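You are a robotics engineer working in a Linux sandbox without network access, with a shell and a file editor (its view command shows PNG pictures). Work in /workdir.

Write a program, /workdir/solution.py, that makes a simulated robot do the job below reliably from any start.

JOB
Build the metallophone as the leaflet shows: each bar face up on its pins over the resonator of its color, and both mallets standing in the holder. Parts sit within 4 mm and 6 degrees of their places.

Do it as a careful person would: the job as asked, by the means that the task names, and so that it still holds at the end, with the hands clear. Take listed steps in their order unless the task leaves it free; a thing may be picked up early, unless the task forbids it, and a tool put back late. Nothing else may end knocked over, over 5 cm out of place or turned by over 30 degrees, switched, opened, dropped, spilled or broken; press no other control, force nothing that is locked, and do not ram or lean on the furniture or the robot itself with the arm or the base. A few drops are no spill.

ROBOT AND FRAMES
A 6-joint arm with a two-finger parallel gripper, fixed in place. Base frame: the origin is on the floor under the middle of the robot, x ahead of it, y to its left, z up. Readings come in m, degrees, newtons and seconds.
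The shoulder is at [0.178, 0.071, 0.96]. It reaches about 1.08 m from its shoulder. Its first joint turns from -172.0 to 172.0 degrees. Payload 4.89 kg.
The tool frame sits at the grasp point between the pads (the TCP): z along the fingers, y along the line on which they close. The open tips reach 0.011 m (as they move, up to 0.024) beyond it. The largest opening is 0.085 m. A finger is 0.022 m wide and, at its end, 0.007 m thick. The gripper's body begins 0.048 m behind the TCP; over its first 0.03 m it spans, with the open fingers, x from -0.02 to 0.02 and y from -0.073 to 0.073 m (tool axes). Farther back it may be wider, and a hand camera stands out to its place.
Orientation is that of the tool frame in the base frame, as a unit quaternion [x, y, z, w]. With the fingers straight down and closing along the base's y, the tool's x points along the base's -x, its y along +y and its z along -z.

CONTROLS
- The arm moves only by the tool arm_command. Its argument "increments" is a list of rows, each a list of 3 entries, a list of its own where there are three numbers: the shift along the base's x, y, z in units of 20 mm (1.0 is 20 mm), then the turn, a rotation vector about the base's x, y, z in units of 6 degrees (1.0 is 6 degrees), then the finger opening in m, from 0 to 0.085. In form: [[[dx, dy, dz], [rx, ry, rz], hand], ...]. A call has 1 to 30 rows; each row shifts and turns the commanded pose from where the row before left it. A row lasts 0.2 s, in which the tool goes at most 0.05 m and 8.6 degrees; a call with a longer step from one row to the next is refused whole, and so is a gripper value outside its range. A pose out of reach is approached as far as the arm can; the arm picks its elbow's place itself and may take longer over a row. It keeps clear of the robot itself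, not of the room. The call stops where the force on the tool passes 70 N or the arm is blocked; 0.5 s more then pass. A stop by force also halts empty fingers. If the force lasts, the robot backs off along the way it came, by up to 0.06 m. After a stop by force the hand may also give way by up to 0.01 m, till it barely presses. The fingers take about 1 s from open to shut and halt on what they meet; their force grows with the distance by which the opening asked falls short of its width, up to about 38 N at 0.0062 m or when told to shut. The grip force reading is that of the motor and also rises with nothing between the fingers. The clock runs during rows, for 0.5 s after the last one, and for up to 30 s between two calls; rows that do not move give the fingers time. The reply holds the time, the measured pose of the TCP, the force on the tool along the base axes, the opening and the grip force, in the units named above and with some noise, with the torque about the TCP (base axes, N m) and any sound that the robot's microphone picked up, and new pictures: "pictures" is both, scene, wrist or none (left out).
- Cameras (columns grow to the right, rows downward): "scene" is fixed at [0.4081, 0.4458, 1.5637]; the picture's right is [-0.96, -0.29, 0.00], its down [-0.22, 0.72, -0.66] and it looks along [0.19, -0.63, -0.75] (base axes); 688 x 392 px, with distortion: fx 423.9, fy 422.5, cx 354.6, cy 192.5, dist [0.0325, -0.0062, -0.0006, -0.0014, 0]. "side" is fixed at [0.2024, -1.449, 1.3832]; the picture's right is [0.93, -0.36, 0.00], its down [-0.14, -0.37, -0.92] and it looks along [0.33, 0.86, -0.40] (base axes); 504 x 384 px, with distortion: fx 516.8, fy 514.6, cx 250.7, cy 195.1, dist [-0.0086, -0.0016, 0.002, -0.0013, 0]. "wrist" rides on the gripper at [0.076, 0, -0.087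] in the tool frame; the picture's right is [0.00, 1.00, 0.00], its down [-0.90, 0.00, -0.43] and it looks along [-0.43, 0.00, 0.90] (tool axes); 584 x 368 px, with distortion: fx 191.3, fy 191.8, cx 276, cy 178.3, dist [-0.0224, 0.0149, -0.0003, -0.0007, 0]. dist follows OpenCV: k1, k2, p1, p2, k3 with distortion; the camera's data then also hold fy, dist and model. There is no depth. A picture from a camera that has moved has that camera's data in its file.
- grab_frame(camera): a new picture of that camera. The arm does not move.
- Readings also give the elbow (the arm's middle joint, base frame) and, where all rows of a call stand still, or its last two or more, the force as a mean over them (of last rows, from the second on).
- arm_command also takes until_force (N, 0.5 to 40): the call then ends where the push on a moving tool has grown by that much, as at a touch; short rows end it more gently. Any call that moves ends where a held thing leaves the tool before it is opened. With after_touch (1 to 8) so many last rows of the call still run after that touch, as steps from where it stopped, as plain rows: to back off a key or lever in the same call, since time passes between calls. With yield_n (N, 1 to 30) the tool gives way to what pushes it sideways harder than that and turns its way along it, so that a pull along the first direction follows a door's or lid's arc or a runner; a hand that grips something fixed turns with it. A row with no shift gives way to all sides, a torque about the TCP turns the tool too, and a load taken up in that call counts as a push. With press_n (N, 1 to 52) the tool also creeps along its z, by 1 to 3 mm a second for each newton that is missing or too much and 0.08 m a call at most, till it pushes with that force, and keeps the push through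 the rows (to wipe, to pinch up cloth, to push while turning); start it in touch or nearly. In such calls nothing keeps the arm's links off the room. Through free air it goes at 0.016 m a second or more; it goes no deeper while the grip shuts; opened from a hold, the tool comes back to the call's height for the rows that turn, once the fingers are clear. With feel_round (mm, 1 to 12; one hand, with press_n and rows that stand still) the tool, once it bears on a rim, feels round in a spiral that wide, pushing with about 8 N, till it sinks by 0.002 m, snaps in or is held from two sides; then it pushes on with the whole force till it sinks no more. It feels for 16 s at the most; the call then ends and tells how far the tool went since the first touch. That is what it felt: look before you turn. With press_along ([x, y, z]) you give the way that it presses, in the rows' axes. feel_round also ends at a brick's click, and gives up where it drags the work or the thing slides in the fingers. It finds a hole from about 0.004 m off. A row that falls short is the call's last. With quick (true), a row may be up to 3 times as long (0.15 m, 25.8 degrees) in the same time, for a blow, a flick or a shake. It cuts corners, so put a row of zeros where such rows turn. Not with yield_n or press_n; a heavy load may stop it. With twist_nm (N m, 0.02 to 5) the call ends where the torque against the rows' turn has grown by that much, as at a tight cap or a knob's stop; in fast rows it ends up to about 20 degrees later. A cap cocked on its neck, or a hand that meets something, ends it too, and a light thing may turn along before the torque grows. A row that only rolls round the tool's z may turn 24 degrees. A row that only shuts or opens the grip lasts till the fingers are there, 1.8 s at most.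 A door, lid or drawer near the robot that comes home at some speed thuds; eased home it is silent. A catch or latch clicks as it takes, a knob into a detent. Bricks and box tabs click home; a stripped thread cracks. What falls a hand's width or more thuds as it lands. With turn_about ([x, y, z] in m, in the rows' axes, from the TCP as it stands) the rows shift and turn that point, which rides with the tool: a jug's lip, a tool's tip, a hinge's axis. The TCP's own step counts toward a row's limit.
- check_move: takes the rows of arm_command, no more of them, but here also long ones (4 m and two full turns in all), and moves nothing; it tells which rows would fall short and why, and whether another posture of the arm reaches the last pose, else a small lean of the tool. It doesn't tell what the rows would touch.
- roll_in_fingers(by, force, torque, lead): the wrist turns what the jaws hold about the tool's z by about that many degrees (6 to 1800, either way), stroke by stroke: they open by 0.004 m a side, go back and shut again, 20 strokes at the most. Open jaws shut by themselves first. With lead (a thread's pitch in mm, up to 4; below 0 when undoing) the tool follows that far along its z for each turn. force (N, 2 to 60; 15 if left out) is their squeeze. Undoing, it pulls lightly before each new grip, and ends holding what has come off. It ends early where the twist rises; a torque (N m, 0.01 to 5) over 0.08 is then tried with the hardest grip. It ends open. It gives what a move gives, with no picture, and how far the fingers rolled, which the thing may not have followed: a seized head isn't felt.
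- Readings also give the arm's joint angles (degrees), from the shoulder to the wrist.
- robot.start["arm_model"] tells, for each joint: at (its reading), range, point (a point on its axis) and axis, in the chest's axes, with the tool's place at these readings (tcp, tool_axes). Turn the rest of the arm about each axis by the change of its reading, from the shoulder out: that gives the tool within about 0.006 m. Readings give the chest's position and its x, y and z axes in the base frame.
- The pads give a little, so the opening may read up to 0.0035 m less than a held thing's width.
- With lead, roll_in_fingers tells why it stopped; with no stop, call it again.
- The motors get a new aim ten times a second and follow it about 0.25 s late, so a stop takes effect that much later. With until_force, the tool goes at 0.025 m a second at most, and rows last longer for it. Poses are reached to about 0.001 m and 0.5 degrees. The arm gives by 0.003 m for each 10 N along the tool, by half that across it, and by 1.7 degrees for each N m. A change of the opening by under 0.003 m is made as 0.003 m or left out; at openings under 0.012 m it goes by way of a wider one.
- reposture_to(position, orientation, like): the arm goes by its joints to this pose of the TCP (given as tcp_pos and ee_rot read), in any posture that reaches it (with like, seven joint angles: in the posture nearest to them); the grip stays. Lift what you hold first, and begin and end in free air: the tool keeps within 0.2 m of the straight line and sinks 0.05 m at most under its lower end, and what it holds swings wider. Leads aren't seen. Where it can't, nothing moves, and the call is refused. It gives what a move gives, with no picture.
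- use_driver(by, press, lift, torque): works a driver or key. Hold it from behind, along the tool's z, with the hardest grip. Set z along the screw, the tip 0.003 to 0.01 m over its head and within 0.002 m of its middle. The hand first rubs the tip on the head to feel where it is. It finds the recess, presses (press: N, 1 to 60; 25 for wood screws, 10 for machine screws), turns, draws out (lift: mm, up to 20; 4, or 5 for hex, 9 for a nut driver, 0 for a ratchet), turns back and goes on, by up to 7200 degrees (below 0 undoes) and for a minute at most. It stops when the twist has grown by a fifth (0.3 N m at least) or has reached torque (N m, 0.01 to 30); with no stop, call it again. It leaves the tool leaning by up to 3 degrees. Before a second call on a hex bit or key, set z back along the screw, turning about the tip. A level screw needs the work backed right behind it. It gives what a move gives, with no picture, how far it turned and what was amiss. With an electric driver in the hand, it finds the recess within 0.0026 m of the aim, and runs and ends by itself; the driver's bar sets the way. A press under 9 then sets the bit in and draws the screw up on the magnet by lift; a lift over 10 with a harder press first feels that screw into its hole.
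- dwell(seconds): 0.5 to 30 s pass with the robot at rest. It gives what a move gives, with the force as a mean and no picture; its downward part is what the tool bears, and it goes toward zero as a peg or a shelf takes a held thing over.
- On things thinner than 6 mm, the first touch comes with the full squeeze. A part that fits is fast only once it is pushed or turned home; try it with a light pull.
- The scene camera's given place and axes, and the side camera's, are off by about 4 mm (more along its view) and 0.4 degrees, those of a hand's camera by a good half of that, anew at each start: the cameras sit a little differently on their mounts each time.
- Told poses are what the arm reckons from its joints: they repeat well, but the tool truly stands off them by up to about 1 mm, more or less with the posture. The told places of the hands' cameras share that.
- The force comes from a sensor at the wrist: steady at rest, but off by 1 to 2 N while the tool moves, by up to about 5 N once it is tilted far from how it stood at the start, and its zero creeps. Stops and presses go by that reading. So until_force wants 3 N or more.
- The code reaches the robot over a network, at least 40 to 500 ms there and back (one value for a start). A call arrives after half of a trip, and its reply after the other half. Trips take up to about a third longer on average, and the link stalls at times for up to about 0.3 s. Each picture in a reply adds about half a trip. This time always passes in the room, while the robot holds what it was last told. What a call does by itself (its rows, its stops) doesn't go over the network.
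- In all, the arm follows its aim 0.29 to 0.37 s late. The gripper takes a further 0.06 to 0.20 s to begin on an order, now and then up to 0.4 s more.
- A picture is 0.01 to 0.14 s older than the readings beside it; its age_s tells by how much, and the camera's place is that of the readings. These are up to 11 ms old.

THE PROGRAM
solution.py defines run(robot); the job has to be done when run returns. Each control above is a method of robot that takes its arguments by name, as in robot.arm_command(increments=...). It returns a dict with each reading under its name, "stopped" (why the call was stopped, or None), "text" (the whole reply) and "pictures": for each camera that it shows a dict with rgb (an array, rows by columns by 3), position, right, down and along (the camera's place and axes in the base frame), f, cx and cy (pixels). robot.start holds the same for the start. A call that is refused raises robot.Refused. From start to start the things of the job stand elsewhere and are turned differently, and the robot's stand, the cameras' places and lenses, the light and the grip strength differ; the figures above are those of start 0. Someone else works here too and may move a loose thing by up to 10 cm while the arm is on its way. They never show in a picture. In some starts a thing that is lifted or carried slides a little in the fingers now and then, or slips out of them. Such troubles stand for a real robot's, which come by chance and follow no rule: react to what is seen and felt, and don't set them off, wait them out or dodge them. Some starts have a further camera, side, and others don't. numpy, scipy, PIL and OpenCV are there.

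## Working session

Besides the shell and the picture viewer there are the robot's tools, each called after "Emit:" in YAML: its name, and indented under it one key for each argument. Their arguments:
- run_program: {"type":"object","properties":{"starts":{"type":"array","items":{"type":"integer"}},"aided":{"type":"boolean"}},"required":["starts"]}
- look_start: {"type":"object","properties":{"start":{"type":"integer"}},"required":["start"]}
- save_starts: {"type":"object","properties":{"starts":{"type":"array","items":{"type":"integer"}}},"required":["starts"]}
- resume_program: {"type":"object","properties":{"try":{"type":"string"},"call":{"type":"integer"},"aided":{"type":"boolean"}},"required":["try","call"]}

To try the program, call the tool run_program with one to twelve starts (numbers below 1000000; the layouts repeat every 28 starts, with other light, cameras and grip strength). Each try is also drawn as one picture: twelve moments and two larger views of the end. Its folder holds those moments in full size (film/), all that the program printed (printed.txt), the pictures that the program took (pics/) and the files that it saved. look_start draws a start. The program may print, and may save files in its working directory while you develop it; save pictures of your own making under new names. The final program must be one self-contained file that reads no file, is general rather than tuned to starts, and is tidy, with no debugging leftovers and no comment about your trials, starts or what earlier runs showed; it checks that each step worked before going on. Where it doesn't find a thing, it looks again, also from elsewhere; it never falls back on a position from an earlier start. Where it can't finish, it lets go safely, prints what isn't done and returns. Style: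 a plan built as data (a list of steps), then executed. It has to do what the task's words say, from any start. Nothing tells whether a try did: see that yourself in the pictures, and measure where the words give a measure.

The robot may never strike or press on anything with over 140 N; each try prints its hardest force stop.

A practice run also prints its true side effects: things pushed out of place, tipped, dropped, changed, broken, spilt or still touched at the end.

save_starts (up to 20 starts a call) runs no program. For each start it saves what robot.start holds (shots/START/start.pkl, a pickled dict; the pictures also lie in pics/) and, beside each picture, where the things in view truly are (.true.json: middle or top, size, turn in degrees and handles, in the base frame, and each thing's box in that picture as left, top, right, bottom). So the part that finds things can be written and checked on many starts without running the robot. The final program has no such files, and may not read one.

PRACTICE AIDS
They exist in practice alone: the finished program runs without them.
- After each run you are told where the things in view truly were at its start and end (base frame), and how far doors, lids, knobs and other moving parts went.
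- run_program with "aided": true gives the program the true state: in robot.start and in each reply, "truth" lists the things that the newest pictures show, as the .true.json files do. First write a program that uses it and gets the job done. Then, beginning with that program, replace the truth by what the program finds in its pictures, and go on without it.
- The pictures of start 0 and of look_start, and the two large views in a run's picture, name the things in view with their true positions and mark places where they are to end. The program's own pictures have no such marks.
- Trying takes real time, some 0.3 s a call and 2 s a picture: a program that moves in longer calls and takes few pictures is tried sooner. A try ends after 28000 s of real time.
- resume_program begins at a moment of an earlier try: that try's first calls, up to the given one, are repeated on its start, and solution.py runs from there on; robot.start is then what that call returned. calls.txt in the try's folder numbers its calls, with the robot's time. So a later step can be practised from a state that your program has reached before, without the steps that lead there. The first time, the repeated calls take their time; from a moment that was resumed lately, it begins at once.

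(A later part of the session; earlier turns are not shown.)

```bash
cd /workdir && cat src/h_plan.py
```

```text
# ---------------------------------------------------------------- choosing grips and ways

STAND_OFF = 0.05
TRAVEL_HEIGHT = 0.1
DETOUR = 8.0  # the cost from which on it pays to look for a better way
SPARES = 7 * MM, 4 * MM  # by how much each finger stands clear of a part, where there is room and where there is little

# The part is taken with grip.tools[take], and brought with grip.tools[leave] to a rest or, if that is None, its seat.
Carry = namedtuple('Carry', 'cost grip take leave rest drop')


def backed(tools, distance):
    return shifted(tools, -distance * tools[..., :3, 2])


def crowding(bench, middles, radii, obstacles):
    """A cost that grows as these sets of balls come near the obstacles or the table; infinite where they touch."""
    gaps = [middles[..., 2] - bench.level + MAT_THICKNESS * MM]
    gaps += [obstacle.distance(middles, radii + 0.02) for obstacle in obstacles]
    gaps = (np.array(gaps) - radii).min(-1)
    return np.where(gaps.min(0) > 0.5 * MM, np.sum(np.exp(-gaps / (4 * MM)) - np.exp(-5), 0), np.inf)


def access(bench, part, at, hold, spare=SPARES[1]):
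    """For each variant of a grip, the cost of taking or leaving the part at this pose, or at each of these."""
    tools = at[..., None, :, :] @ hold.tools
    above = shifted(backed(tools, STAND_OFF), 0.04 * Z)
    cost = np.where(np.isfinite(strain(above)), strain(tools), np.inf)
    worst = np.zeros(cost.shape)
    for way in (tools, backed(tools, 0.012), backed(tools, 0.03), above):
        able = np.isfinite(cost + worst)
        if able.any():
            balls = robot_balls(way[able], hold.width + 2 * spare)
            worst[able] = np.maximum(worst[able], crowding(bench, *balls, bench.obstacles(part)))
    for miss in part.misses:
        cost += 3 * np.exp(-np.sum(((tools - miss)[..., :3, :] / (1, 1, 0.3, 0.015)) ** 2, (-1, -2)))
    return cost + worst + hold.cost / 2


def letting_go(bench, part, at, hold, longest):
    """For each variant of a grip, the cost of leaving the part at this pose or these, and how far above it is let go."""
    drops = np.arange(1.5 * MM, longest, 3.5 * MM)
    costs = np.array([access(bench, part, shifted(at, drop * Z), hold) + (drop / 0.012) ** 2 for drop in drops])
    return costs.min(0), drops[costs.argmin(0)]


def resting_poses(bench, part):
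    """Poses in which the part can lie free on the strip of mat in front of the frame."""
    poses = []
    for rest, yaw in product(part.rests, range(0, 360, 30)):
        rotation = bench.frame.pose[:3, :3] @ turn(Z, yaw) @ rest
        places = apply(bench.frame.pose, list(product(np.arange(-0.2, -0.07, 0.015), np.arange(-0.16, 0.17, 0.04), [0])))
        some = pose(places - rotation @ part.shape.bounds[0], rotation)
        some = shifted(some, np.outer(bench.level - lowest(part.shape, some), Z))
        points = np.concatenate([apply(some, part.shape.skin[::3]) + rise * Z for rise in (0, 0.05, 0.09)], 1)
        inside = np.abs(apply(inverse(bench.mat.pose), points))[..., :2].max(1)
        room = np.min([thing.distance(points, 0.06).min(1) for thing in bench.things(part, bench.mat)], 0)
        room = np.minimum(room, 2 * (bench.mat.shape.bounds[1][1] - inside[:, 1]))
        room[inside[:, 0] > 0.24] = 0
        if room.max() > 6 * MM:
            poses.append(some[room.argmax()])
    return np.array(poses).reshape(-1, 4, 4)


def pair(hold, at, takes, goal, leaves, reversal=0.0):
    """The cheapest variants to take and to leave a part with, counting the wrist's turn and the part's reversal."""
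    rolls = posture(at @ hold.tools).roll[:, None] - posture(goal @ hold.tools).roll
    costs = takes[:, None] + leaves + np.abs(rolls) / 900 + reversal * (1 - np.eye(len(takes)))
    return (costs.min(), hold, *np.unravel_index(costs.argmin(), costs.shape))


def choose_carry(bench, part, takes):
    """The cheapest way to bring the part to its seat, or to a rest from which it can be taken there.

    takes lists the grips to choose from, each with what it costs to take the part with its variants.
    """
    takes = sorted([take for take in takes if np.isfinite(take[1]).any()], key=lambda take: take[1].min())
    best, seat = Carry(np.inf, *[None] * 5), bench.seat_of(part)
    for hold, costs in takes:
        if hold.final and costs.min() < best.cost:
            leaves, drops = letting_go(bench, part, seat, hold, part.longest_drop)
            way = pair(hold, part.pose, costs, seat, leaves, DETOUR if part.letter else 0)
            best = min(best, Carry(*way, None, drops[way[3]]), key=lambda carry: carry.cost)
    if takes and best.cost > DETOUR:
        rests = resting_poses(bench, part)
        onward = np.full(len(rests), 2.0 * DETOUR)
        for hold in part.grips:
            costs = access(bench, part, rests, hold).min(1)
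            if hold.final and hold.cost < AWKWARD and np.any(costs < onward):
                onward = np.minimum(onward, costs + letting_go(bench, part, seat, hold, part.longest_drop)[0].min())
        for hold, costs in takes[:12] if len(rests) else []:
            leaves, drops = letting_go(bench, part, rests, hold, 13 * MM)
            leaves += onward[:, None] + 1
            rest = leaves.min(1).argmin()
            way = pair(hold, part.pose, costs, rests[rest], leaves[rest])
            best = min(best, Carry(*way, rests[rest], drops[rest, way[3]]), key=lambda carry: carry.cost)
    return best


def choose_take(bench, part):
    """The best carry for a loose part, and by how much each finger is to stand clear of it."""
    options = []
    for limit, spare in product((AWKWARD, np.inf), SPARES):
        takes = [(hold, access(bench, part, part.pose, hold, spare)) for hold in part.grips if hold.cost < limit]
        options.append((choose_carry(bench, part, takes), spare))
        if options[-1][0].cost < DETOUR:
            break
    return min(options, key=lambda option: option[0].cost - option[1] / (2 * MM))


def choose_drag(bench, part):
    """Where to press on a part that is hemmed in and how far to drag it to give the fingers room; None if nothing helps."""
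    drags = np.concatenate([turn(Z, np.arange(0, 360, 30)) @ X * length for length in (0, 0.014, 0.022, 0.03)])
    moved = shifted(part.pose, drags)
    presses = access(bench, part, part.pose, part.drag, 0) + access(bench, part, moved, part.drag, 0)
    takes = [access(bench, part, moved, hold, SPARES[0]).min(1) for hold in part.grips if hold.cost < AWKWARD]
    costs = presses.min(1) + np.min(takes, 0) + np.linalg.norm(drags, axis=1) / 0.015
    swept = np.concatenate([apply(shifted(part.pose, share * drags), part.shape.core) for share in (0.5, 1)], 1)
    for thing in bench.obstacles(part, bench.mat):
        costs[thing.distance(swept).min(1) < 0] = np.inf
    best = costs.argmin()
    return (part.drag.tools[presses[best].argmin()], drags[best]) if costs[best] < DETOUR and drags[best].any() else None


def rising(tool, rise):
    """Poses that raise the tool: straight up as far as the arm reaches, and from there on drawn toward it."""
    inward = unit((SHOULDER - tool[:3, 3]) * (X + Y))
    options = shifted(tool, np.linspace(0, max(rise, 0), 8)[:, None, None] * Z + np.outer(np.arange(25) * 4 * MM, inward))
    pulls = np.argmax(posture(options).span < LONGEST_SPAN, 1)
    return ([options[np.argmax(pulls > 0) - 1, 0]] if pulls[-1] and not pulls[0] else []) + [options[-1, pulls[-1]]]


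def route(bench, start, end, opening, part=None):
    """Poses to pass from start to end: up, across at the lowest height that is clear of everything, and down."""
    held = np.zeros((0, 3)) if part is None else apply(inverse(start) @ part.pose, part.shape.skin[::2])
    routes = []
    for height in np.arange(TRAVEL_HEIGHT, 0.3, 0.02):
        up, down = (rising(tool, bench.level + height - apply(tool, np.r_[held, [0.024 * Z]])[:, 2].min()) for tool in (start, end))
        way = sweep(up[-1], down[-1], 0.015)
        middles, radii = robot_balls(way, opening)
        balls = np.concatenate([middles, apply(way, held)], 1), np.r_[radii, np.zeros(len(held))] + 8 * MM
        cost = crowding(bench, *balls, bench.obstacles(part)).max() + (0 if np.isfinite(strain(way)).all() else 50)
        routes.append((min(cost, 100) + height, up + down[::-1] + [end]))
        if cost < 0.3:
            break
    return min(routes, key=lambda option: option[0])[1]


def viewpoint(bench, target, yaw, tilt, distance):
    """A tool pose from which the hand's camera looks at the target, leaning outward as far as the reach needs."""
    outward = unit(np.cross(target - SHOULDER, Z))
    for extra, farther in product(range(0, 46, 9), (0, 0.04, 0.08)):
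        rotation = turn(outward, extra) @ turn(Z, yaw) @ tilted(tilt)
        tool = pose(target - rotation @ (HAND_CAMERA[:3, 3] + (distance + farther) * unit(Z - 0.14 * X)), rotation)
        if np.isfinite(strain(tool)) and posture(tool).span < 0.785:
            if bench.frame.pose is None or crowding(bench, *robot_balls(tool, OPEN), bench.obstacles()) < 0.1:
                return tool
    return None
```

```bash
cd /workdir && cat src/i_job.py
```

```text
# ---------------------------------------------------------------- the job

# Looks of the hand's camera: the point looked at (mm), the tool's yaw and tilt, and the distance (mm).
# Overviews are given in the base frame, the others from the instrument's frame or from a part.
OVERVIEWS = [((720, y, 750), 0, 0, 450) for y in (100, -150, -400)]
SURVEY = [((-150, -350, 0), 0, 0, 250), ((10, -350, 0), 0, 20, 250), ((-170, -20, 0), 0, 25, 250),
          ((-150, 310, 0), 0, 0, 250), ((20, 310, 0), 0, 15, 250), ((0, 300, 0), 90, 20, 230),
          ((0, 60, 75), 90, 30, 200), ((110, -20, 0), 150, 0, 270), ((40, -340, 0), 150, 0, 250),
          ((-150, 0, 0), -90, 15, 230), ((0, -60, 75), -90, 25, 200)]
AROUND = [((0, 0, 0), -60, 10, 250), ((0, 0, 0), 0, 25, 250), ((0, 0, 0), 70, 10, 250), ((0, 0, 0), 140, 0, 250)]
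INSPECTION = [((0, 80, 90), 0, 20, 200), ((0, -80, 90), 0, 20, 230), ((0, -200, 90), 60, 45, 260)]
ATTEMPTS = 9

# Rounds of feeling for a seat: the number of tries, and by how much (mm) the camera may misjudge the part's distance.
FEELING = [(8, 1.2), (16, 2.2), (24, 3.5)]

# How far a held part may be off in the tool's axes: if it was taken from a flat top, and if it leaned or has slid.
FIRM, LOOSE = spreads((0.6, 0.3, 0.08), (0.15, 0.1, 0.1)), spreads((1.5, 0.5, 1.0), (0.5, 2, 0.3))


class Builder:
    """The steps of the job.

    part is the one in work. While it is held, hold is the grip on it, in_hand its pose in the tool's frame
    and doubt how far that may be off.
    """

    def __init__(self, robot, parts):
        self.arm, self.bench = Arm(robot), Bench(parts)
        self.room_views = [View(picture) for name, picture in robot.start['pictures'].items() if name != 'wrist']
        self.part = self.hold = self.in_hand = self.doubt = None

    def travel(self, target):
        held = None if self.hold is None else self.part
        if held:
            held.pose = self.arm.aim @ self.in_hand
        self.arm.go(*route(self.bench, self.arm.aim, target, self.arm.width, held))

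    def looks(self, origin, places):
        views, self.arm.opening = [], OPEN
        for point, yaw, tilt, distance in places:
            tool = viewpoint(self.bench, origin + np.multiply(point, MM), yaw, tilt, distance * MM)
            if tool is not None:
                self.travel(tool)
                views.append(self.arm.look())
        return views

    # ---- finding

    def survey(self):
        """Find the frame, what stands around it and the parts, and learn how the hand's camera sits."""
        bench, views = self.bench, []
        for point, yaw, tilt, distance in OVERVIEWS:
            self.arm.go(viewpoint(bench, np.multiply(point, MM), yaw + bench.random.uniform(-10, 10), tilt, distance * MM))
            views.append(self.arm.look())
        if not bench.find_fixtures(views + self.room_views):
            raise Trouble('the frame, its mat and the leaflet were not all found')
        views += self.looks(bench.frame.pose[:3, 3], SURVEY)
        if not bench.refine_fixtures(views):
            raise Trouble('the frame is not where it was first seen')
        bench.find_missing(views)
        bench.calibrate(views)
        if bench.missing:
            self.scan([])

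    def scan(self, views):
        """Look all over the table, from new places each time, for the parts that are missing or have been moved."""
        bench = self.bench
        views += self.looks(bench.frame.pose[:3, 3] + bench.random.uniform(-0.03, 0.03, 3) * (X + Y), SURVEY)
        bench.follow_frame(views)
        bench.forget_moved(views, bench.frame.middle, np.inf)
        for raised in (0, 20, FRAME_TOP, FRAME_TOP + 20):
            bench.find_missing(views, raised=raised * MM)

    def relocate(self):
        """Find the part in work: first around the place where the hand last was, then all over the table."""
        bench, place = self.bench, np.r_[self.arm.pose[:2, 3], self.bench.level]
        views = self.looks(place, AROUND)
        bench.follow_frame(views)
        bench.sits(self.part, views)
        bench.forget_moved(views, place, 0.25)
        bench.find_missing(views, bench.region(place, (0.17, 0.17)))
        if bench.missing:
            self.scan(views)
        if self.part.pose is None:
            raise Trouble('it was not found')

    # ---- handling

    def make_room(self):
        """Drag the part clear of its neighbours with the shut fingers; gives whether there is a way to."""
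        arm, part = self.arm, self.part
        press, drag = choose_drag(self.bench, part) or (None, None)
        if press is not None:
            dbg('drag', part.name, (drag * 1e3).round(1))  #dbg
            arm.opening, tool = 0, part.pose @ press
            self.travel(backed(tool, STAND_OFF))
            if not self.bench.measure(part, arm.look()):
                raise Trouble('it is not where it was')
            tool = part.pose @ press
            if not arm.feel((backed(tool, 6 * MM), 5 * MM), (backed(tool, -6 * MM), 1.5 * MM)):
                raise Trouble('the fingers did not meet it')
            arm.feel((backed(arm.aim, -2 * MM), 1 * MM), (shifted(backed(arm.aim, -2 * MM), drag), 3 * MM), force=25)
            arm.go(backed(arm.aim, STAND_OFF))
            part.pose = shifted(part.pose, drag)
        return press is not None

    def take(self, wary):
        """Look at the part from close by, grip it and check the grip; gives the planned carry."""
        arm, bench, part = self.arm, self.bench, self.part
        for _ in range(3):
            carry, spare = choose_take(bench, part)
            if part.drag and (part.misses or not (carry.grip and carry.grip.final)) and self.make_room():
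                carry, spare = choose_take(bench, part)
            if carry.grip is None:
                raise Trouble('no grip on it is in reach and clear of the other things')
            dbg('carry', part.name, round(carry.cost, 2), carry.take, carry.leave, carry.rest is not None, carry.drop, mmdeg(carry.grip.tools[0]))  #dbg
            planned = part.pose @ carry.grip.tools[carry.take]
            arm.opening = carry.grip.width + 2 * spare
            self.travel(backed(planned, STAND_OFF))
            view = arm.look()
            if not bench.measure(part, view):
                raise Trouble('it is not where it was')
            if wary and bench.forget_moved([view], part.middle, 0.13):
                raise Trouble('something near it has been moved')
            tool = part.pose @ carry.grip.tools[carry.take]
            if np.all(np.abs(step_of(inverse(planned) @ tool)) < spreads(3, 3)):
                break
        arm.feel((backed(tool, 0.04), 5 * MM), (backed(tool, 6 * MM), 5 * MM), (tool, 2 * MM))
        if np.linalg.norm(arm.pose[:3, 3] - tool[:3, 3]) > 3 * MM:
            part.misses.append(tool)
            raise Trouble('the fingers met something on their way to it')
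        arm.fingers(0)
        off = step_of(inverse(arm.pose) @ tool) * [1, 0, 1, 0, 1, 0]
        self.hold, self.in_hand = carry.grip, nudge(off) @ inverse(carry.grip.tools[carry.take])
        self.doubt = FIRM if lies_flat(part) else LOOSE
        if not self.holds():
            part.misses.append(tool)
            raise Trouble('the fingers did not get hold of it')
        part.placed = False
        return carry

    def holds(self):
        return self.hold is not None and max(self.hold.width - 4.5 * MM, 0.8 * MM) < self.arm.width < self.hold.width + 3.5 * MM

    def check_grip(self):
        if not self.holds():
            raise Trouble('it has slipped from the fingers')

    def watch(self):
        """Measure where the frame stands and how the part sits in the fingers; gives whether it has slid."""
        arm, bench, part, before = self.arm, self.bench, self.part, self.in_hand
        view = arm.look()
        self.check_grip()
        guesses = view.tool @ nudge(bench.random.normal(0, spreads((6, 0.3, 6), (0.5, 8, 0.5)), (3000, 6))) @ before
        guesses = best_apart(part.shape, guesses[np.argsort(-rate(part.shape, guesses, [view], [], 1.5 * MM))[:60]], 2 * MM, 4)
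        trials = []
        for part.pose, doubt in [(view.tool @ before, self.doubt)] + [(guess, LOOSE) for guess in [view.tool @ before, *guesses]]:
            fit({part: doubt}, [view], bench.things(), (4, 2.5, 2), pivots={part: inverse(before)})
            trials.append((support(part, [view], bench.things()) * (1 if trials else 1.12), part.pose, doubt))
        score, part.pose, self.doubt = max(trials, key=lambda trial: trial[0])
        if not bench.register(view):
            raise Trouble('the frame is not where it was')
        self.in_hand = inverse(view.tool) @ part.pose
        slide = step_of(self.in_hand @ inverse(before))
        dbg('watch', np.round([t[0] for t in trials], 2), mmdeg(nudge(slide)), 'keys', ((apply(part.pose, part.keys) - apply(bench.seat_of(part), part.keys)) * 1e3).round(1).tolist())  #dbg
        if score < UNLIKELY:
            raise Trouble('it cannot be made out in the fingers')
        return np.any(np.abs(slide) > spreads(3, 3))

    def bring(self, goal, carry):
        """Carry the held part to a goal pose, in the way round that the carry has chosen."""
        self.in_hand = self.in_hand @ carry.grip.tools[carry.take] @ inverse(carry.grip.tools[carry.leave])
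        self.travel(goal @ inverse(self.in_hand))
        self.check_grip()

    def replan(self, final=True):
        """The best carry for the part as it now sits in the fingers."""
        turns = self.hold.tools @ inverse(self.hold.tools[0])
        hold = Grip(turns @ inverse(self.in_hand), self.hold.width, 0, final and self.hold.final)
        self.part.pose = self.arm.pose @ self.in_hand
        return choose_carry(self.bench, self.part, [(hold, np.r_[0, np.full(len(turns) - 1, np.inf)])])

    def gap(self):
        """How far the held part's keys are from their places."""
        keys = self.part.keys
        return np.mean(apply(self.arm.pose @ self.in_hand, keys) - apply(self.bench.seat_of(self.part), keys), 0)

    def feel_in(self, drop, tries, spread):
        """Feel the held part down to drop above its seat; gives whether it went in.

        errors are guesses at how far it is from where it seems to be. Each time that it catches, those that
        do not explain this lose belief, and the next try goes where most belief is left.
        """
        arm, part, random = self.arm, self.part, self.bench.random
        sight = unit(apply(self.in_hand, part.keys).mean(0) - HAND_CAMERA[:3, 3])
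        ways = np.r_[np.diag((spread / 2, 0.4 + spread / 12, spread / 2)), [spread * sight]] @ arm.pose[:3, :3].T
        errors = random.standard_t(3, (30000, 4)) @ ways * MM
        home, belief = pose(arm.pose[:3, 3] - self.gap(), arm.aim[:3, :3]), np.ones(len(errors))
        place, start = np.zeros(3), part.entry + 3.5 * MM
        for _ in range(tries):
            line = shifted(home, place)
            arm.feel((shifted(arm.aim, (start - self.gap()[2]) * Z), 3 * MM), (shifted(line, start * Z), 1.5 * MM),
                     (shifted(line, max(start - 10 * MM, drop) * Z), 1.5 * MM), (shifted(line, drop * Z), 4 * MM), force=10)
            self.check_grip()
            gap = self.gap()
            dbg('insert', round((gap[2] - part.entry) * 1e3, 1), 'aim', (place[:2] * 1e3).round(1), 'at', (gap[:2] * 1e3).round(1), 'sight', unit(ways[3]).round(1), round(gap[2] * 1e3, 1), round(drop * 1e3, 1))  #dbg
            if gap[2] < max(drop + 3 * MM, part.longest_drop):
                return True
            belief *= part.catches(gap + errors + random.normal(0, 0.2 * MM, errors.shape))
            places = -random.choice(errors, 400, p=belief / belief.sum()) * (X + Y)
            place = places[np.exp(-np.sum((places[:, None] - places) ** 2, 2) / (0.9 * MM) ** 2).sum(1).argmax()]
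            start = gap[2] + 2 * MM if np.linalg.norm((place - gap)[:2]) < 1.5 * MM else max(gap[2], part.entry) + 3 * MM
        arm.go(shifted(arm.aim, (part.entry + 12 * MM - self.gap()[2]) * Z))
        return False

    def insert(self, drop):
        """Lower the held part into its seat; gives False if it has slid in the fingers instead."""
        for tries, spread in FEELING:
            self.arm.feel((shifted(self.bench.seat_of(self.part), (self.part.entry + 5 * MM) * Z) @ inverse(self.in_hand), 5 * MM))
            if self.watch():
                return False
            if self.feel_in(drop, tries, spread):
                return True
        raise Trouble('it does not go into its place')

    def release(self):
        self.arm.fingers(self.arm.opening or self.arm.width + 8 * MM)
        self.hold = None
        self.arm.go(backed(self.arm.aim, STAND_OFF))

    def set_down(self, carry):
        """Lay the held part on the mat."""
        arm = self.arm
        self.bring(shifted(carry.rest, 0.09 * Z), carry)
        rest = carry.rest @ inverse(self.in_hand)
        arm.feel((shifted(rest, (carry.drop + 5 * MM) * Z), 5 * MM), (shifted(rest, carry.drop * Z), 1.5 * MM), force=4)
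        self.check_grip()
        self.part.pose = shifted(arm.pose @ self.in_hand, -carry.drop * Z)
        self.release()

    def deliver(self, carry):
        """Put the held part into its seat and look whether it sits there, or put it down where it can be taken better."""
        bench, part = self.bench, self.part
        for _ in range(5):
            if carry.grip is None:
                break
            if carry.rest is not None:
                return self.set_down(carry)
            self.bring(shifted(bench.seat_of(part), (part.entry + 0.025) * Z), carry)
            if not self.watch() and self.insert(carry.drop):
                part.placed = True
                self.release()
                view, part.pose = self.arm.look(), bench.seat_of(part)
                if not (bench.register(view) and bench.sits(part, [view])):
                    raise Trouble('it does not sit in its place')
                return None
            carry = self.replan()
        raise Trouble('it keeps sliding in the fingers')

    def let_go(self):
        """After trouble: put down what is held, draw the open hand back, and forget where the part in work is."""
        arm, part = self.arm, self.part
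        carry = self.replan(final=False) if self.holds() else None
        if carry and carry.grip:
            self.set_down(carry)
        elif part:
            if carry or self.hold and arm.width > 3 * MM:  # lower it until it meets something
                arm.feel((shifted(arm.aim, (self.bench.level - arm.aim[2, 3]) * Z), 4 * MM))
            self.release()
        if part:
            part.pose, part.seated = None, False

    # ---- steps

    def install(self, part):
        """Bring one part to its place, by way of the mat where it has to be taken anew."""
        self.part = part
        for _ in range(4):
            wary = part.pose is not None
            if not wary:
                self.relocate()
            if not part.seated:
                self.deliver(self.take(wary))
            if part.seated:
                self.part = None
                return
        raise Trouble('it cannot be laid so that a grip suits its place')

    def inspect(self):
        """Look over the bars and the mallets, and put back what has left its place."""
        bench, parts = self.bench, [part for part in self.bench.parts if isinstance(part, (Bar, Mallet))]
        for _ in range(2):
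            for part in parts:
                if not part.seated:
                    self.install(part)
            views = self.looks(bench.frame.pose[:3, 3], INSPECTION)
            bench.register(views[0])
            if all([bench.sits(part, views) for part in parts]):
                return
        raise Trouble('not all parts are seen in their places')

    def carry_out(self, step):
        """Run a step, letting go and trying again where it goes wrong; gives the last trouble if it never works."""
        problem = None
        for attempt in range(ATTEMPTS + 1):
            try:
                if problem:
                    self.let_go()
                if attempt < ATTEMPTS:
                    return step()
            except (Trouble, self.arm.robot.Refused) as trouble:
                dbg('TROUBLE', trouble)  #dbg
                problem = trouble
        return problem


def run(robot):
    parts = [*map(Tube, range(8)), Rail(1), Rail(-1), *map(Bar, range(8)), Mallet(1), Mallet(-1)]
    builder = Builder(robot, parts)
    plan = [('find the parts', builder.survey)]
    plan += [(f'fit the {part.name}', partial(builder.install, part)) for part in parts]
    plan += [('inspect the instrument', builder.inspect)]
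    for number, (name, step) in enumerate(plan):
        dbg('STEP', name)  #dbg
        problem = builder.carry_out(step)
        if problem:
            print(f'Could not {name}: {problem}. Not done: {", ".join(name for name, _ in plan[number:])}.')
            return
    print('The metallophone is built.')
```

```bash
cd /workdir && cat dev.py debug.py build.sh lg.sh ed.py v/t3.py v/m6.py; ls runs v
```

```text
import glob,pickle,numpy as np,cv2,re
from lib import *
def dbg(*a): pass
for f in sorted(glob.glob('src/*.py')):
    exec(compile(open(f).read(),f,'exec'))
np.set_printoptions(precision=4,suppress=True,linewidth=160)
def shots(run): return {re.sub(r'.*shot_\d+_|\.pkl','',f):pickle.load(open(f,'rb')) for f in sorted(glob.glob(f'runs/{run}/shot_*.pkl'))}
def draw(view,bodies,others=None,s=2,crop=None,mask=True):
    im=view.rgb.copy()
    if mask: im[view.free==0]=im[view.free==0]*.6+[0,0,90]
    im=big(im.clip(0,255).astype(np.uint8),s)
    for b in bodies:
        if b.pose is None: continue
        e=visible_edges(view,b,others if others is not None else bodies)
        for u,v in view.project(apply(b.pose,e.places)):
            cv2.circle(im,(int(((u+.5)*s-.5)*8),int(((v+.5)*s-.5)*8)),int(4*s*.9),(0,255,255),-1,cv2.LINE_AA,3)
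    if crop: x0,y0,x1,y1=[int(c*s) for c in crop]; im=im[y0:y1,x0:x1]
    return im
def mmdeg(T): return np.round(step_of(T) * [1e3, 1e3, 1e3, 57.296, 57.296, 57.296], 2)
def nominal(F,n):
    parts=[*map(Tube,range(8)),Rail(1),Rail(-1),*map(Bar,range(8)),Mallet(1),Mallet(-1)]
    b=Bench(parts); b.frame.pose=pose(F); b.level=F[2]
    for p in parts[:n]: p.pose=b.seat_of(p); p.seated=True
    return b
def shot(run,n):
    c=pickle.load(open(f'runs/{run}/shot_{n:03d}_{n}.pkl','rb')); v=View(c,c['mount'],c['w']); v.tool=v.told@inverse(HAND_CAMERA); return v

def state(run,n):
    """bench as it was just before picture n"""
    c=pickle.load(open(f'runs/{run}/shot_{n:03d}_{n}.pkl','rb')); s=c['state']
    b=Bench([*map(Tube,range(8)),Rail(1),Rail(-1),*map(Bar,range(8)),Mallet(1),Mallet(-1)]); b.level=s['level']
    for t in [b.frame,b.mat,b.leaflet]+b.parts: t.pose=s['poses'].get(t.name)
    for p in b.parts: p.seated=p.name in s['seated']
    v=shot(run,n); b.part=next((p for p in b.parts if p.name==s['part']),None); b.in_hand=s['in_hand']
    if b.in_hand is not None: b.part.pose=v.tool@b.in_hand
    return b,v


import pickle, time
np.set_printoptions(precision=4, suppress=True, linewidth=200)
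_N = [0, 0]; _B = []
def log(*a):
    with open('log.txt', 'a') as f: print(*a, file=f)
def mmdeg(T): return np.round(step_of(T) * [1e3, 1e3, 1e3, 57.296, 57.296, 57.296], 2)
def dbg(what, *a):
    if what == 'picture':
        arm, view, picture = a
        c = dict(picture); c['w'] = min(arm.width, OPEN); c['mount'] = arm.mount.copy(); c['truth'] = arm.reply.get('truth')
        view.n = _N[0]
        import gc
        if not _B: _B.extend(o for o in gc.get_objects() if type(o).__name__ == 'Builder' and hasattr(o, 'bench'))
        if _B: b = _B[0]; c['state'] = dict(poses={t.name: t.pose for t in b.bench.things()}, seated=[p.name for p in b.bench.parts if p.seated], level=b.bench.level, in_hand=b.in_hand if b.hold else None, part=b.part and b.part.name)
        pickle.dump(c, open(f'shot_{_N[0]:03d}_{_N[0]}.pkl', 'wb')); _N[0] += 1
    elif what == 'sent':
        arm, rows, o = a; r = arm.reply; _N[1] += 1
        log(f"   c{_N[1]} t={r['time_s']:.1f} n={len(rows)} p={np.round(arm.pose[:3,3]*1e3,1)} f={r['ft_force']} w={r['gripper_width']*1e3:.1f} g={r['grasp_force']}", o or '', r['stopped'] or '', r.get('sound') or '', f'pic{_N[0]}' if 'pictures' in o else '')
    else:
        log(what, *a)
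#!/bin/bash
# build.sh [final] : concatenates src/*.py into solution.py; dev builds keep '#dbg' lines and append debug.py (+ $TAIL)
cd /workdir
if [ "$1" = final ]; then cat src/*.py | grep -v '#dbg$' > solution.py
else cat src/*.py debug.py $TAIL > solution.py; fi
python -m py_compile solution.py && wc -l solution.py
#!/bin/bash
# lg.sh run 'from step' [lines] [c]: log from a step on; with c, the calls too
F='^   (off|c[0-9])|^register|^follow'; [ -n "$4" ] && F='^   off|^register|^follow'
sed -n "/STEP.*$2/,\$p" /workdir/runs/$1/log.txt | grep -vE "$F" | sed -E "s/\{'pictures': 'wrist'\}//; s/; the commanded pose.*//; s/ +/ /g" | cut -c1-${W:-150} | head -${3:-40}
def sub(f,a,b,n=1):
    f='/workdir/'+f
    s=open(f).read(); assert a in s,(f,a); open(f,'w').write(s.replace(a,b,n))
def between(f,a,b,new):
    f='/workdir/'+f
    s=open(f).read(); i=s.index(a); j=s.index(b,i) if b else len(s); open(f,'w').write(s[:i]+new+s[j:])
def run(robot):
    parts = [*map(Tube, range(8)), Rail(1), Rail(-1), *map(Bar, range(8)), Mallet(1), Mallet(-1)]
    B = Builder(robot, parts); B.survey(); arm,bench=B.arm,B.bench
    part=parts[0]; carry=B.take(part)
    B.bring(part, shifted(bench.seat_of(part), (part.entry + 0.025) * Z), carry); B.watch(part)
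    tool=lambda h,d=0*X: shifted(bench.seat_of(part), h*Z+d) @ inverse(B.in_hand)
    err=lambda: (apply(arm.pose @ B.in_hand, part.keys) - apply(bench.seat_of(part), part.keys))[0]*1e3-[0,0,part.entry*1e3]
    for axis in (X,-X,Y,-Y):
        arm.feel((tool(part.entry+5*MM),5*MM)); B.watch(part)
        for d in (0,.7,1.2,1.7,2.3,3):
            R=arm.aim[:3,:3]; gap=-(err()*MM+part.entry*Z); base=arm.pose[:3,3]+gap+axis*d*MM
            arm.feel((pose(base+(part.entry+3*MM)*Z,R),2*MM)); e0=err()
            t=arm.feel((pose(base+(part.entry-14*MM)*Z,R),1.5*MM),force=4)
            log('PROBE',axis,d,t,e0.round(1),err().round(1),arm.reply['ft_force'])
            arm.go(pose(base+(part.entry+7*MM)*Z,R))
    B.watch(part)
from dev import *
import sys
ims=[]
for a in sys.argv[1:]:
    r,ns=a.split(':')
    for n in ns.split(','):
        ims.append(big(shot(r,int(n)).rgb.astype(np.uint8),1.1))
save('v/a.png',grid(ims,2))
runs:
002_start1
004_start0
005_start17
005_start3
006_start13
006_start14
006_start18
006_start19
006_start22
006_start25
006_start27
006_start28
006_start29
006_start38
006_start4
006_start48
007_start13
007_start18
007_start20
007_start23
007_start38
007_start9
008_start3
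009_start3
010_start3
011_start3
012_start3
013_start0
013_start25
013_start3
013_start9
014_start0
014_start10
014_start13
014_start19
014_start22
014_start25
014_start3
014_start9
015_start0
015_start47
015_start49
015_start57

v:
a.png
b.png
c.png
col.pkl
col.py
col2.py
d1.py
e15.py
e16.py
f1.py
f2.py
f3.py
f3_006.txt
f4.py
f5.py
fd_006_start13.pkl
fd_006_start14.pkl
fd_006_start18.pkl
fd_006_start19.pkl
fd_006_start22.pkl
fd_006_start25.pkl
fd_006_start27.pkl
fd_006_start28.pkl
fd_006_start29.pkl
fd_006_start38.pkl
fd_006_start4.pkl
fd_006_start48.pkl
fd_007_start13.pkl
fd_007_start18.pkl
fd_007_start20.pkl
fd_007_start23.pkl
fd_007_start38.pkl
fd_007_start9.pkl
fd_014_start0.pkl
fd_014_start10.pkl
fd_014_start13.pkl
fd_014_start19.pkl
fd_014_start22.pkl
fd_014_start25.pkl
fd_014_start3.pkl
fd_014_start9.pkl
fd_13.pkl
fd_14.pkl
fd_17.pkl
fd_18.pkl
fd_19.pkl
fd_22.pkl
fd_25.pkl
fd_27.pkl
fd_28.pkl
fd_29.pkl
fd_3.pkl
fd_38.pkl
fd_4.pkl
fd_48.pkl
m0.png
m1.png
m1.py
m2.png
m2.py
m3.png
m3.py
m4.png
m4.py
m5.py
m6.py
or_13.pkl
or_14.pkl
or_17.pkl
or_18.pkl
or_19.pkl
or_22.pkl
or_25.pkl
or_27.pkl
or_28.pkl
or_29.pkl
or_3.pkl
or_38.pkl
or_4.pkl
or_48.pkl
p1.py
r1.py
r2.py
r3.py
r4.py
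r5.py
s19.py
sheet.py
sim1.py
src_014
t1.py
t2.py
t3.py
```

```bash
cd /workdir && W=190 ./lg.sh 015_start57 'far mallet' 150
```

```text
STEP fit the far mallet
carry far mallet 7.29 1 0 True 0.005 [-18.46 0. 90. 0. 90. 0. ]
measure far mallet [0.77 0.93] [-0.54 -1.05 -0.93 -0. -0. 0. ]
carry far mallet 3.54 0 0 False 0.0015 [-19.81 0. 106.62 0. 130. 0. ]
measure far mallet [0.84 0.95] [-0.18 -0.49 -0.26 0.33 -0.02 -0.01]
watch [0.7 0.64 0.67 0.72 0.74 0.67] [ 4.27 -0.12 -12.29 -0.52 -2.92 0.04] keys [[-5.5, 1.3, 77.5]]
watch [0.79 0.7 0.72 0.73 0.71 0.72] [-0.04 -0.04 -0.33 0.07 0.12 -0.03] keys [[-1.8, -0.4, 72.1]]
watch [0.79 0.71 0.67 0.68 0.73 0.69] [-0.03 -0.03 -0.23 -0.06 0.27 0.03] keys [[0.1, -0.2, 52.6]]
insert 5.7 aim [0. 0.] at [ 0.9 -0.5] sight [ 0.5 0.5 -0.6] 51.7 1.5
insert 5.5 aim [-0.1 -0.1] at [ 0.4 -0.6] sight [ 0.5 0.5 -0.6] 51.5 1.5
insert -31.2 aim [-4.1 -3.9] at [-5.4 -5.4] sight [ 0.5 0.5 -0.6] 14.8 1.5
verify far mallet 0.69 0.9 [ 0.05 -0.35 -0.86 0.31 -0.37 -0. ] True
STEP fit the near mallet
carry near mallet 7.27 2 0 False 0.005 [-20.48 0. 75.49 0. 105. 0. ]
measure near mallet [0.78 0.94] [-0.12 -0.89 -0.91 -0.04 -0.01 -0. ]
watch [0.58 0.55 0.6 0.69 0.61 0.66] [-2.11 0.11 8.66 -0.14 1.29 1.01] keys [[6.4, 1.6, 70.7]]
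watch [0.75 0.67 0.67 0.68 0.66 0.68] [-0.05 -0.04 0.1 -0. 0.03 0.04] keys [[0.1, 0.7, 71.4]]
watch [0.77 0.69 0.66 0.64 0.69 0.7 ] [ 0.39 -0.02 0.17 -0.01 0.55 0.03] keys [[-1.0, 0.1, 49.6]]
insert -1.5 aim [0. 0.] at [-0.3 -0.5] sight [ 1. 0. -0.2] 44.5 12.0
insert -1.6 aim [ 1.1 -0. ] at [1.2 0.4] sight [ 1. 0. -0.2] 44.4 12.0
insert -1.8 aim [2.7 0.1] at [ 3.5 -0.4] sight [ 1. 0. -0.2] 44.2 12.0
insert -1.8 aim [-1.3 0.2] at [-0.1 -0.4] sight [ 1. 0. -0.2] 44.2 12.0
insert -1.9 aim [ 1.8 -0.2] at [ 3.3 -0.1] sight [ 1. 0. -0.2] 44.1 12.0
insert -2.0 aim [-1.3 0.1] at [-0.3 -0.8] sight [ 1. 0. -0.2] 44.0 12.0
insert -2.0 aim [-1.2 0.3] at [0.6 0.2] sight [ 1. 0. -0.2] 44.0 12.0
insert -2.1 aim [-1.6 -0. ] at [-0.1 0.5] sight [ 1. 0. -0.2] 43.9 12.0
watch [0.78 0.69 0.7 0.71 0.71 0.71] [-0.5 0.03 0.15 0.01 -0.63 -0.03] keys [[1.8, -0.1, 51.7]]
insert -1.4 aim [0. 0.] at [0.5 0.6] sight [ 1. 0. -0.2] 44.6 12.0
insert -1.7 aim [2.8 0.2] at [3.7 0.9] sight [ 1. 0. -0.2] 44.3 12.0
insert -1.9 aim [ 2.3 -0.2] at [ 3.7 -0.5] sight [ 1. 0. -0.2] 44.1 12.0
insert -2.6 aim [1.6 0. ] at [2.4 0.4] sight [ 1. 0. -0.2] 43.4 12.0
insert -4.7 aim [-0.6 -0.3] at [ 0.1 -0.1] sight [ 1. 0. -0.2] 41.3 12.0
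insert -6.3 aim [-0.1 -0.2] at [ 0.4 -0.2] sight [ 1. 0. -0.2] 39.7 12.0
insert -6.3 aim [ 0.2 -0.3] at [ 1.5 -0.1] sight [ 1. 0. -0.2] 39.7 12.0
insert -6.5 aim [ 0.8 -0.3] at [ 1. -0.5] sight [ 1. 0. -0.2] 39.5 12.0
insert -6.5 aim [ 0.8 -0.3] at [ 1.7 -1. ] sight [ 1. 0. -0.2] 39.5 12.0
insert -6.5 aim [ 1. -0.4] at [ 2. -0.3] sight [ 1. 0. -0.2] 39.5 12.0
insert -6.4 aim [ 1.3 -0.4] at [ 3. -0.3] sight [ 1. 0. -0.2] 39.6 12.0
insert -6.7 aim [ 1.3 -0.4] at [ 2.4 -0.2] sight [ 1. 0. -0.2] 39.3 12.0
insert -7.4 aim [13.3 -0.2] at [14.3 -0.6] sight [ 1. 0. -0.2] 38.6 12.0
insert -8.2 aim [-1.6 -0.4] at [-1.5 -0.3] sight [ 1. 0. -0.2] 37.8 12.0
insert -10.3 aim [-1.6 0. ] at [-1.6 0.2] sight [ 1. 0. -0.2] 35.7 12.0
insert -10.2 aim [-1.6 0. ] at [-1.1 -0.1] sight [ 1. 0. -0.2] 35.8 12.0
watch [0.71 0.63 0.62 0.67 0.65 0.64] [-1.46 0. -0.02 -0.07 -1.34 0.1 ] keys [[2.7, 0.9, 53.4]]
insert -8.2 aim [0. 0.] at [ 0.4 -0.3] sight [ 1. 0. -0.1] 37.8 12.0
insert -8.3 aim [ 0.4 -0.1] at [ 0.2 -0.7] sight [ 1. 0. -0.1] 37.7 12.0
insert -8.4 aim [ 0.3 -0.4] at [-0.3 -0.4] sight [ 1. 0. -0.1] 37.6 12.0
insert -8.6 aim [-2.4 0.4] at [-2.4 -0.4] sight [ 1. 0. -0.1] 37.4 12.0
insert -9.0 aim [-4.8 0.8] at [-4.9 0. ] sight [ 1. 0. -0.1] 37.0 12.0
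insert -9.8 aim [ 2.9 -0.1] at [2. 0.3] sight [ 1. 0. -0.1] 36.2 12.0
insert -10.8 aim [4.6 2.1] at [4.1 2.3] sight [ 1. 0. -0.1] 35.2 12.0
insert -10.9 aim [4.6 2.1] at [4.6 1.9] sight [ 1. 0. -0.1] 35.1 12.0
insert -10.7 aim [4.6 2.1] at [4.4 2.2] sight [ 1. 0. -0.1] 35.3 12.0
insert -10.8 aim [4.6 2.1] at [4.1 1.9] sight [ 1. 0. -0.1] 35.2 12.0
insert -10.8 aim [4.6 2.1] at [4.3 2.1] sight [ 1. 0. -0.1] 35.2 12.0
insert -10.9 aim [4.6 2.1] at [4.3 2.2] sight [ 1. 0. -0.1] 35.1 12.0
insert -10.9 aim [4.6 2.1] at [4.5 2.3] sight [ 1. 0. -0.1] 35.1 12.0
insert -10.9 aim [4.6 2.1] at [4.8 2.3] sight [ 1. 0. -0.1] 35.1 12.0
insert -11.0 aim [4.6 2.1] at [4.7 2.8] sight [ 1. 0. -0.1] 35.0 12.0
insert -11.3 aim [4.6 2.1] at [4.1 2.7] sight [ 1. 0. -0.1] 34.7 12.0
insert -11.1 aim [4.6 2.1] at [4.3 1.5] sight [ 1. 0. -0.1] 34.9 12.0
insert -11.2 aim [4.6 2.1] at [4.3 2.1] sight [ 1. 0. -0.1] 34.8 12.0
insert -11.4 aim [4.6 2.1] at [4.2 2. ] sight [ 1. 0. -0.1] 34.6 12.0
insert -11.9 aim [ 3.7 -1.3] at [ 2.9 -1.1] sight [ 1. 0. -0.1] 34.1 12.0
insert -33.8 aim [-5.6 -0.7] at [-5.6 -0.7] sight [ 1. 0. -0.1] 12.2 12.0
verify near mallet 0.47 0.2 [ 0.09 -0.18 -0. 0.4 0.34 -0. ] False
TROUBLE it does not sit in its place
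verify near mallet 0.4 0.5 [ 0.05 -0.46 -0.24 0.03 -0.55 -0. ] False
find near mallet 0.76 [-30.5 -59.9 13.2] 90.0
TROUBLE no grip on it is in reach and clear of the other things
verify near mallet 0.4 1.3 [ 0.38 1.23 -0. -0.52 2.24 0. ] False
find near mallet 0.77 [-30.9 -61.8 13.8] 90.0
TROUBLE no grip on it is in reach and clear of the other things
verify near mallet 0.34 0.4 [-0.38 0.18 -0.1 -0.84 -1.69 -0. ] False
find near mallet 0.33 [-325.4 1.6 8.3] 90.0
find near mallet 0.33 [-308.5 3.2 6.4] 87.9
find near mallet 0.33 [-325.9 2.2 7.6] 87.9
find near mallet 0.33 [-325.8 2.1 7.8] 87.9
find near mallet 0.33 [107.1 239.1 1.5] 82.7
find near mallet 0.0 False False
find near mallet 0.0 False False
find near mallet 0.37 [108.1 239. 0. ] 82.7
find near mallet 0.77 [-31.2 -41.4 14.2] 90.0
TROUBLE no grip on it is in reach and clear of the other things
verify near mallet 0.12 0.2 [-0.09 0.21 -0. -0.47 -0.59 -0. ] False
find near mallet 0.39 [ 67.3 115.4 22.9] 90.0
find near mallet 0.39 [ 56.5 -122.5 34.9] 90.0
find near mallet 0.38 [ 67.7 115.1 23.5] 90.0
find near mallet 0.39 [ 67.7 114.9 23.4] 90.0
find near mallet 0.4 [-247.4 -285.6 5.7] 87.9
find near mallet 0.4 [-239.6 -286.4 9.4] 87.9
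find near mallet 0.41 [-248.3 -284.7 3.4] 87.9
find near mallet 0.41 [-248. -284.8 3.4] 87.9
find near mallet 0.35 [ 50.3 151.7 36.5] 87.9
find near mallet 0.27 [ 49.7 154.5 34.1] 89.6
find near mallet 0.31 [ 39.5 143. 44.1] 90.0
find near mallet 0.25 [ 47.4 148.4 40.4] 87.9
find near mallet 0.39 [-269.6 -141.6 83.2] 95.2
find near mallet 0.4 [-269.8 -140.5 83.5] 93.6
find near mallet 0.47 [-270.1 -145.4 84.2] 90.0
find near mallet 0.46 [-272.1 -138.4 88.4] 87.9
find near mallet 0.61 [-307.7 -42.7 118.1] 90.0
find near mallet 0.44 [-17.2 80.5 101.3] 90.0
find near mallet 0.57 [-307.6 -70.1 118.1] 90.0
carry near mallet 2.31 0 2 False 0.0015 [-16.81 0. 104.1 0. 130. 0. ]
measure near mallet [0.19 0.21] [ 0.07 2.64 -1.58 1.27 -0.04 0. ]
TROUBLE it is not where it was
verify near mallet 0.41 0.4 [ 0.02 0.44 -0. -1.92 0.11 0. ] False
find near mallet 0.41 [-223.1 -286.6 6.8] 90.0
find near mallet 0.41 [-213.3 -286.6 6.7] 90.0
find near mallet 0.41 [-221.3 -285.9 8.4] 87.9
find near mallet 0.4 [-221.3 -285.9 8.4] 87.9
find near mallet 0.8 [-31.3 -33.7 14.1] 90.0
TROUBLE no grip on it is in reach and clear of the other things
verify near mallet 0.18 0.2 [-0.18 0.14 -0. -0.32 -1. -0. ] False
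find near mallet 0.4 [ 97.5 -259.7 15.6] 90.0
find near mallet 0.24 [74.3 65.7 24.2] 87.9
find near mallet 0.23 [85.6 54.4 32.7] 87.9
find near mallet 0.27 [83.9 72.7 16.7] 90.0
find near mallet 0.52 [-233.7 -285.6 0.6] 90.0
find near mallet 0.52 [-236.7 -285.6 0.6] 90.0
find near mallet 0.53 [-235.1 -285.6 0.6] 90.0
find near mallet 0.53 [-233.9 -285.6 0.7] 90.0
carry near mallet 3.81 22 21 False 0.0015 [-19.81 0. 126.62 0. 130. 0. ]
measure near mallet [0.17 0.37] [ 0.14 0.43 -2.88 -0.33 0.16 0. ]
TROUBLE it is not where it was
verify near mallet 0.31 0.2 [-0.14 0.19 0. -0.35 -0.37 -0. ] False
find near mallet 0.34 [-222.5 -411. 5.9] 90.0
find near mallet 0.23 [-298. -498.8 5. ] 90.0
find near mallet 0.33 [-222.8 -411. 6.1] 90.0
find near mallet 0.34 [-222.5 -411. 6. ] 90.0
find near mallet 0.47 [-80.6 249.7 7.3] 90.0
find near mallet 0.41 [-82.3 249.7 7.3] 90.0
find near mallet 0.49 [-82.4 249.7 7.2] 90.0
find near mallet 0.48 [-80.6 249.7 7.2] 90.0
carry near mallet 5.05 23 2 False 0.0015 [-21.81 0. 108.3 0. 130. 0. ]
measure near mallet [0.78 0.84] [-0.15 0.2 -7.34 0.01 -0. 0. ]
carry near mallet 5.05 23 2 False 0.0015 [-21.81 0. 108.3 0. 130. 0. ]
measure near mallet [0.79 0.88] [-0.18 -0.11 -7.4 -0.09 0.02 -0. ]
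carry near mallet 5.06 23 2 False 0.0015 [-21.81 0. 108.3 0. 130. 0. ]
measure near mallet [0.79 0.88] [-0.19 -0.05 -7.73 0.02 -0. -0. ]
TROUBLE the arm stopped on its way (stopped in row 3: the held thing left the tool
verify near mallet 0.0 0.0 [ 0. 0. 0. -0. 0. -0.] False
find near mallet 0.37 [105.3 244.9 4.7] 83.3
find near mallet 0.4 [102.3 245.7 9.3] 87.9
find near mallet 0.39 [101.5 245.8 9.7] 87.9
find near mallet 0.4 [101.1 245.8 9.9] 87.9
find near mallet 0.38 [111.8 240.9 -3.9] 90.3
find near mallet 0.25 [111.6 239.1 -2.9] 90.6
find near mallet 0.0 False False
```

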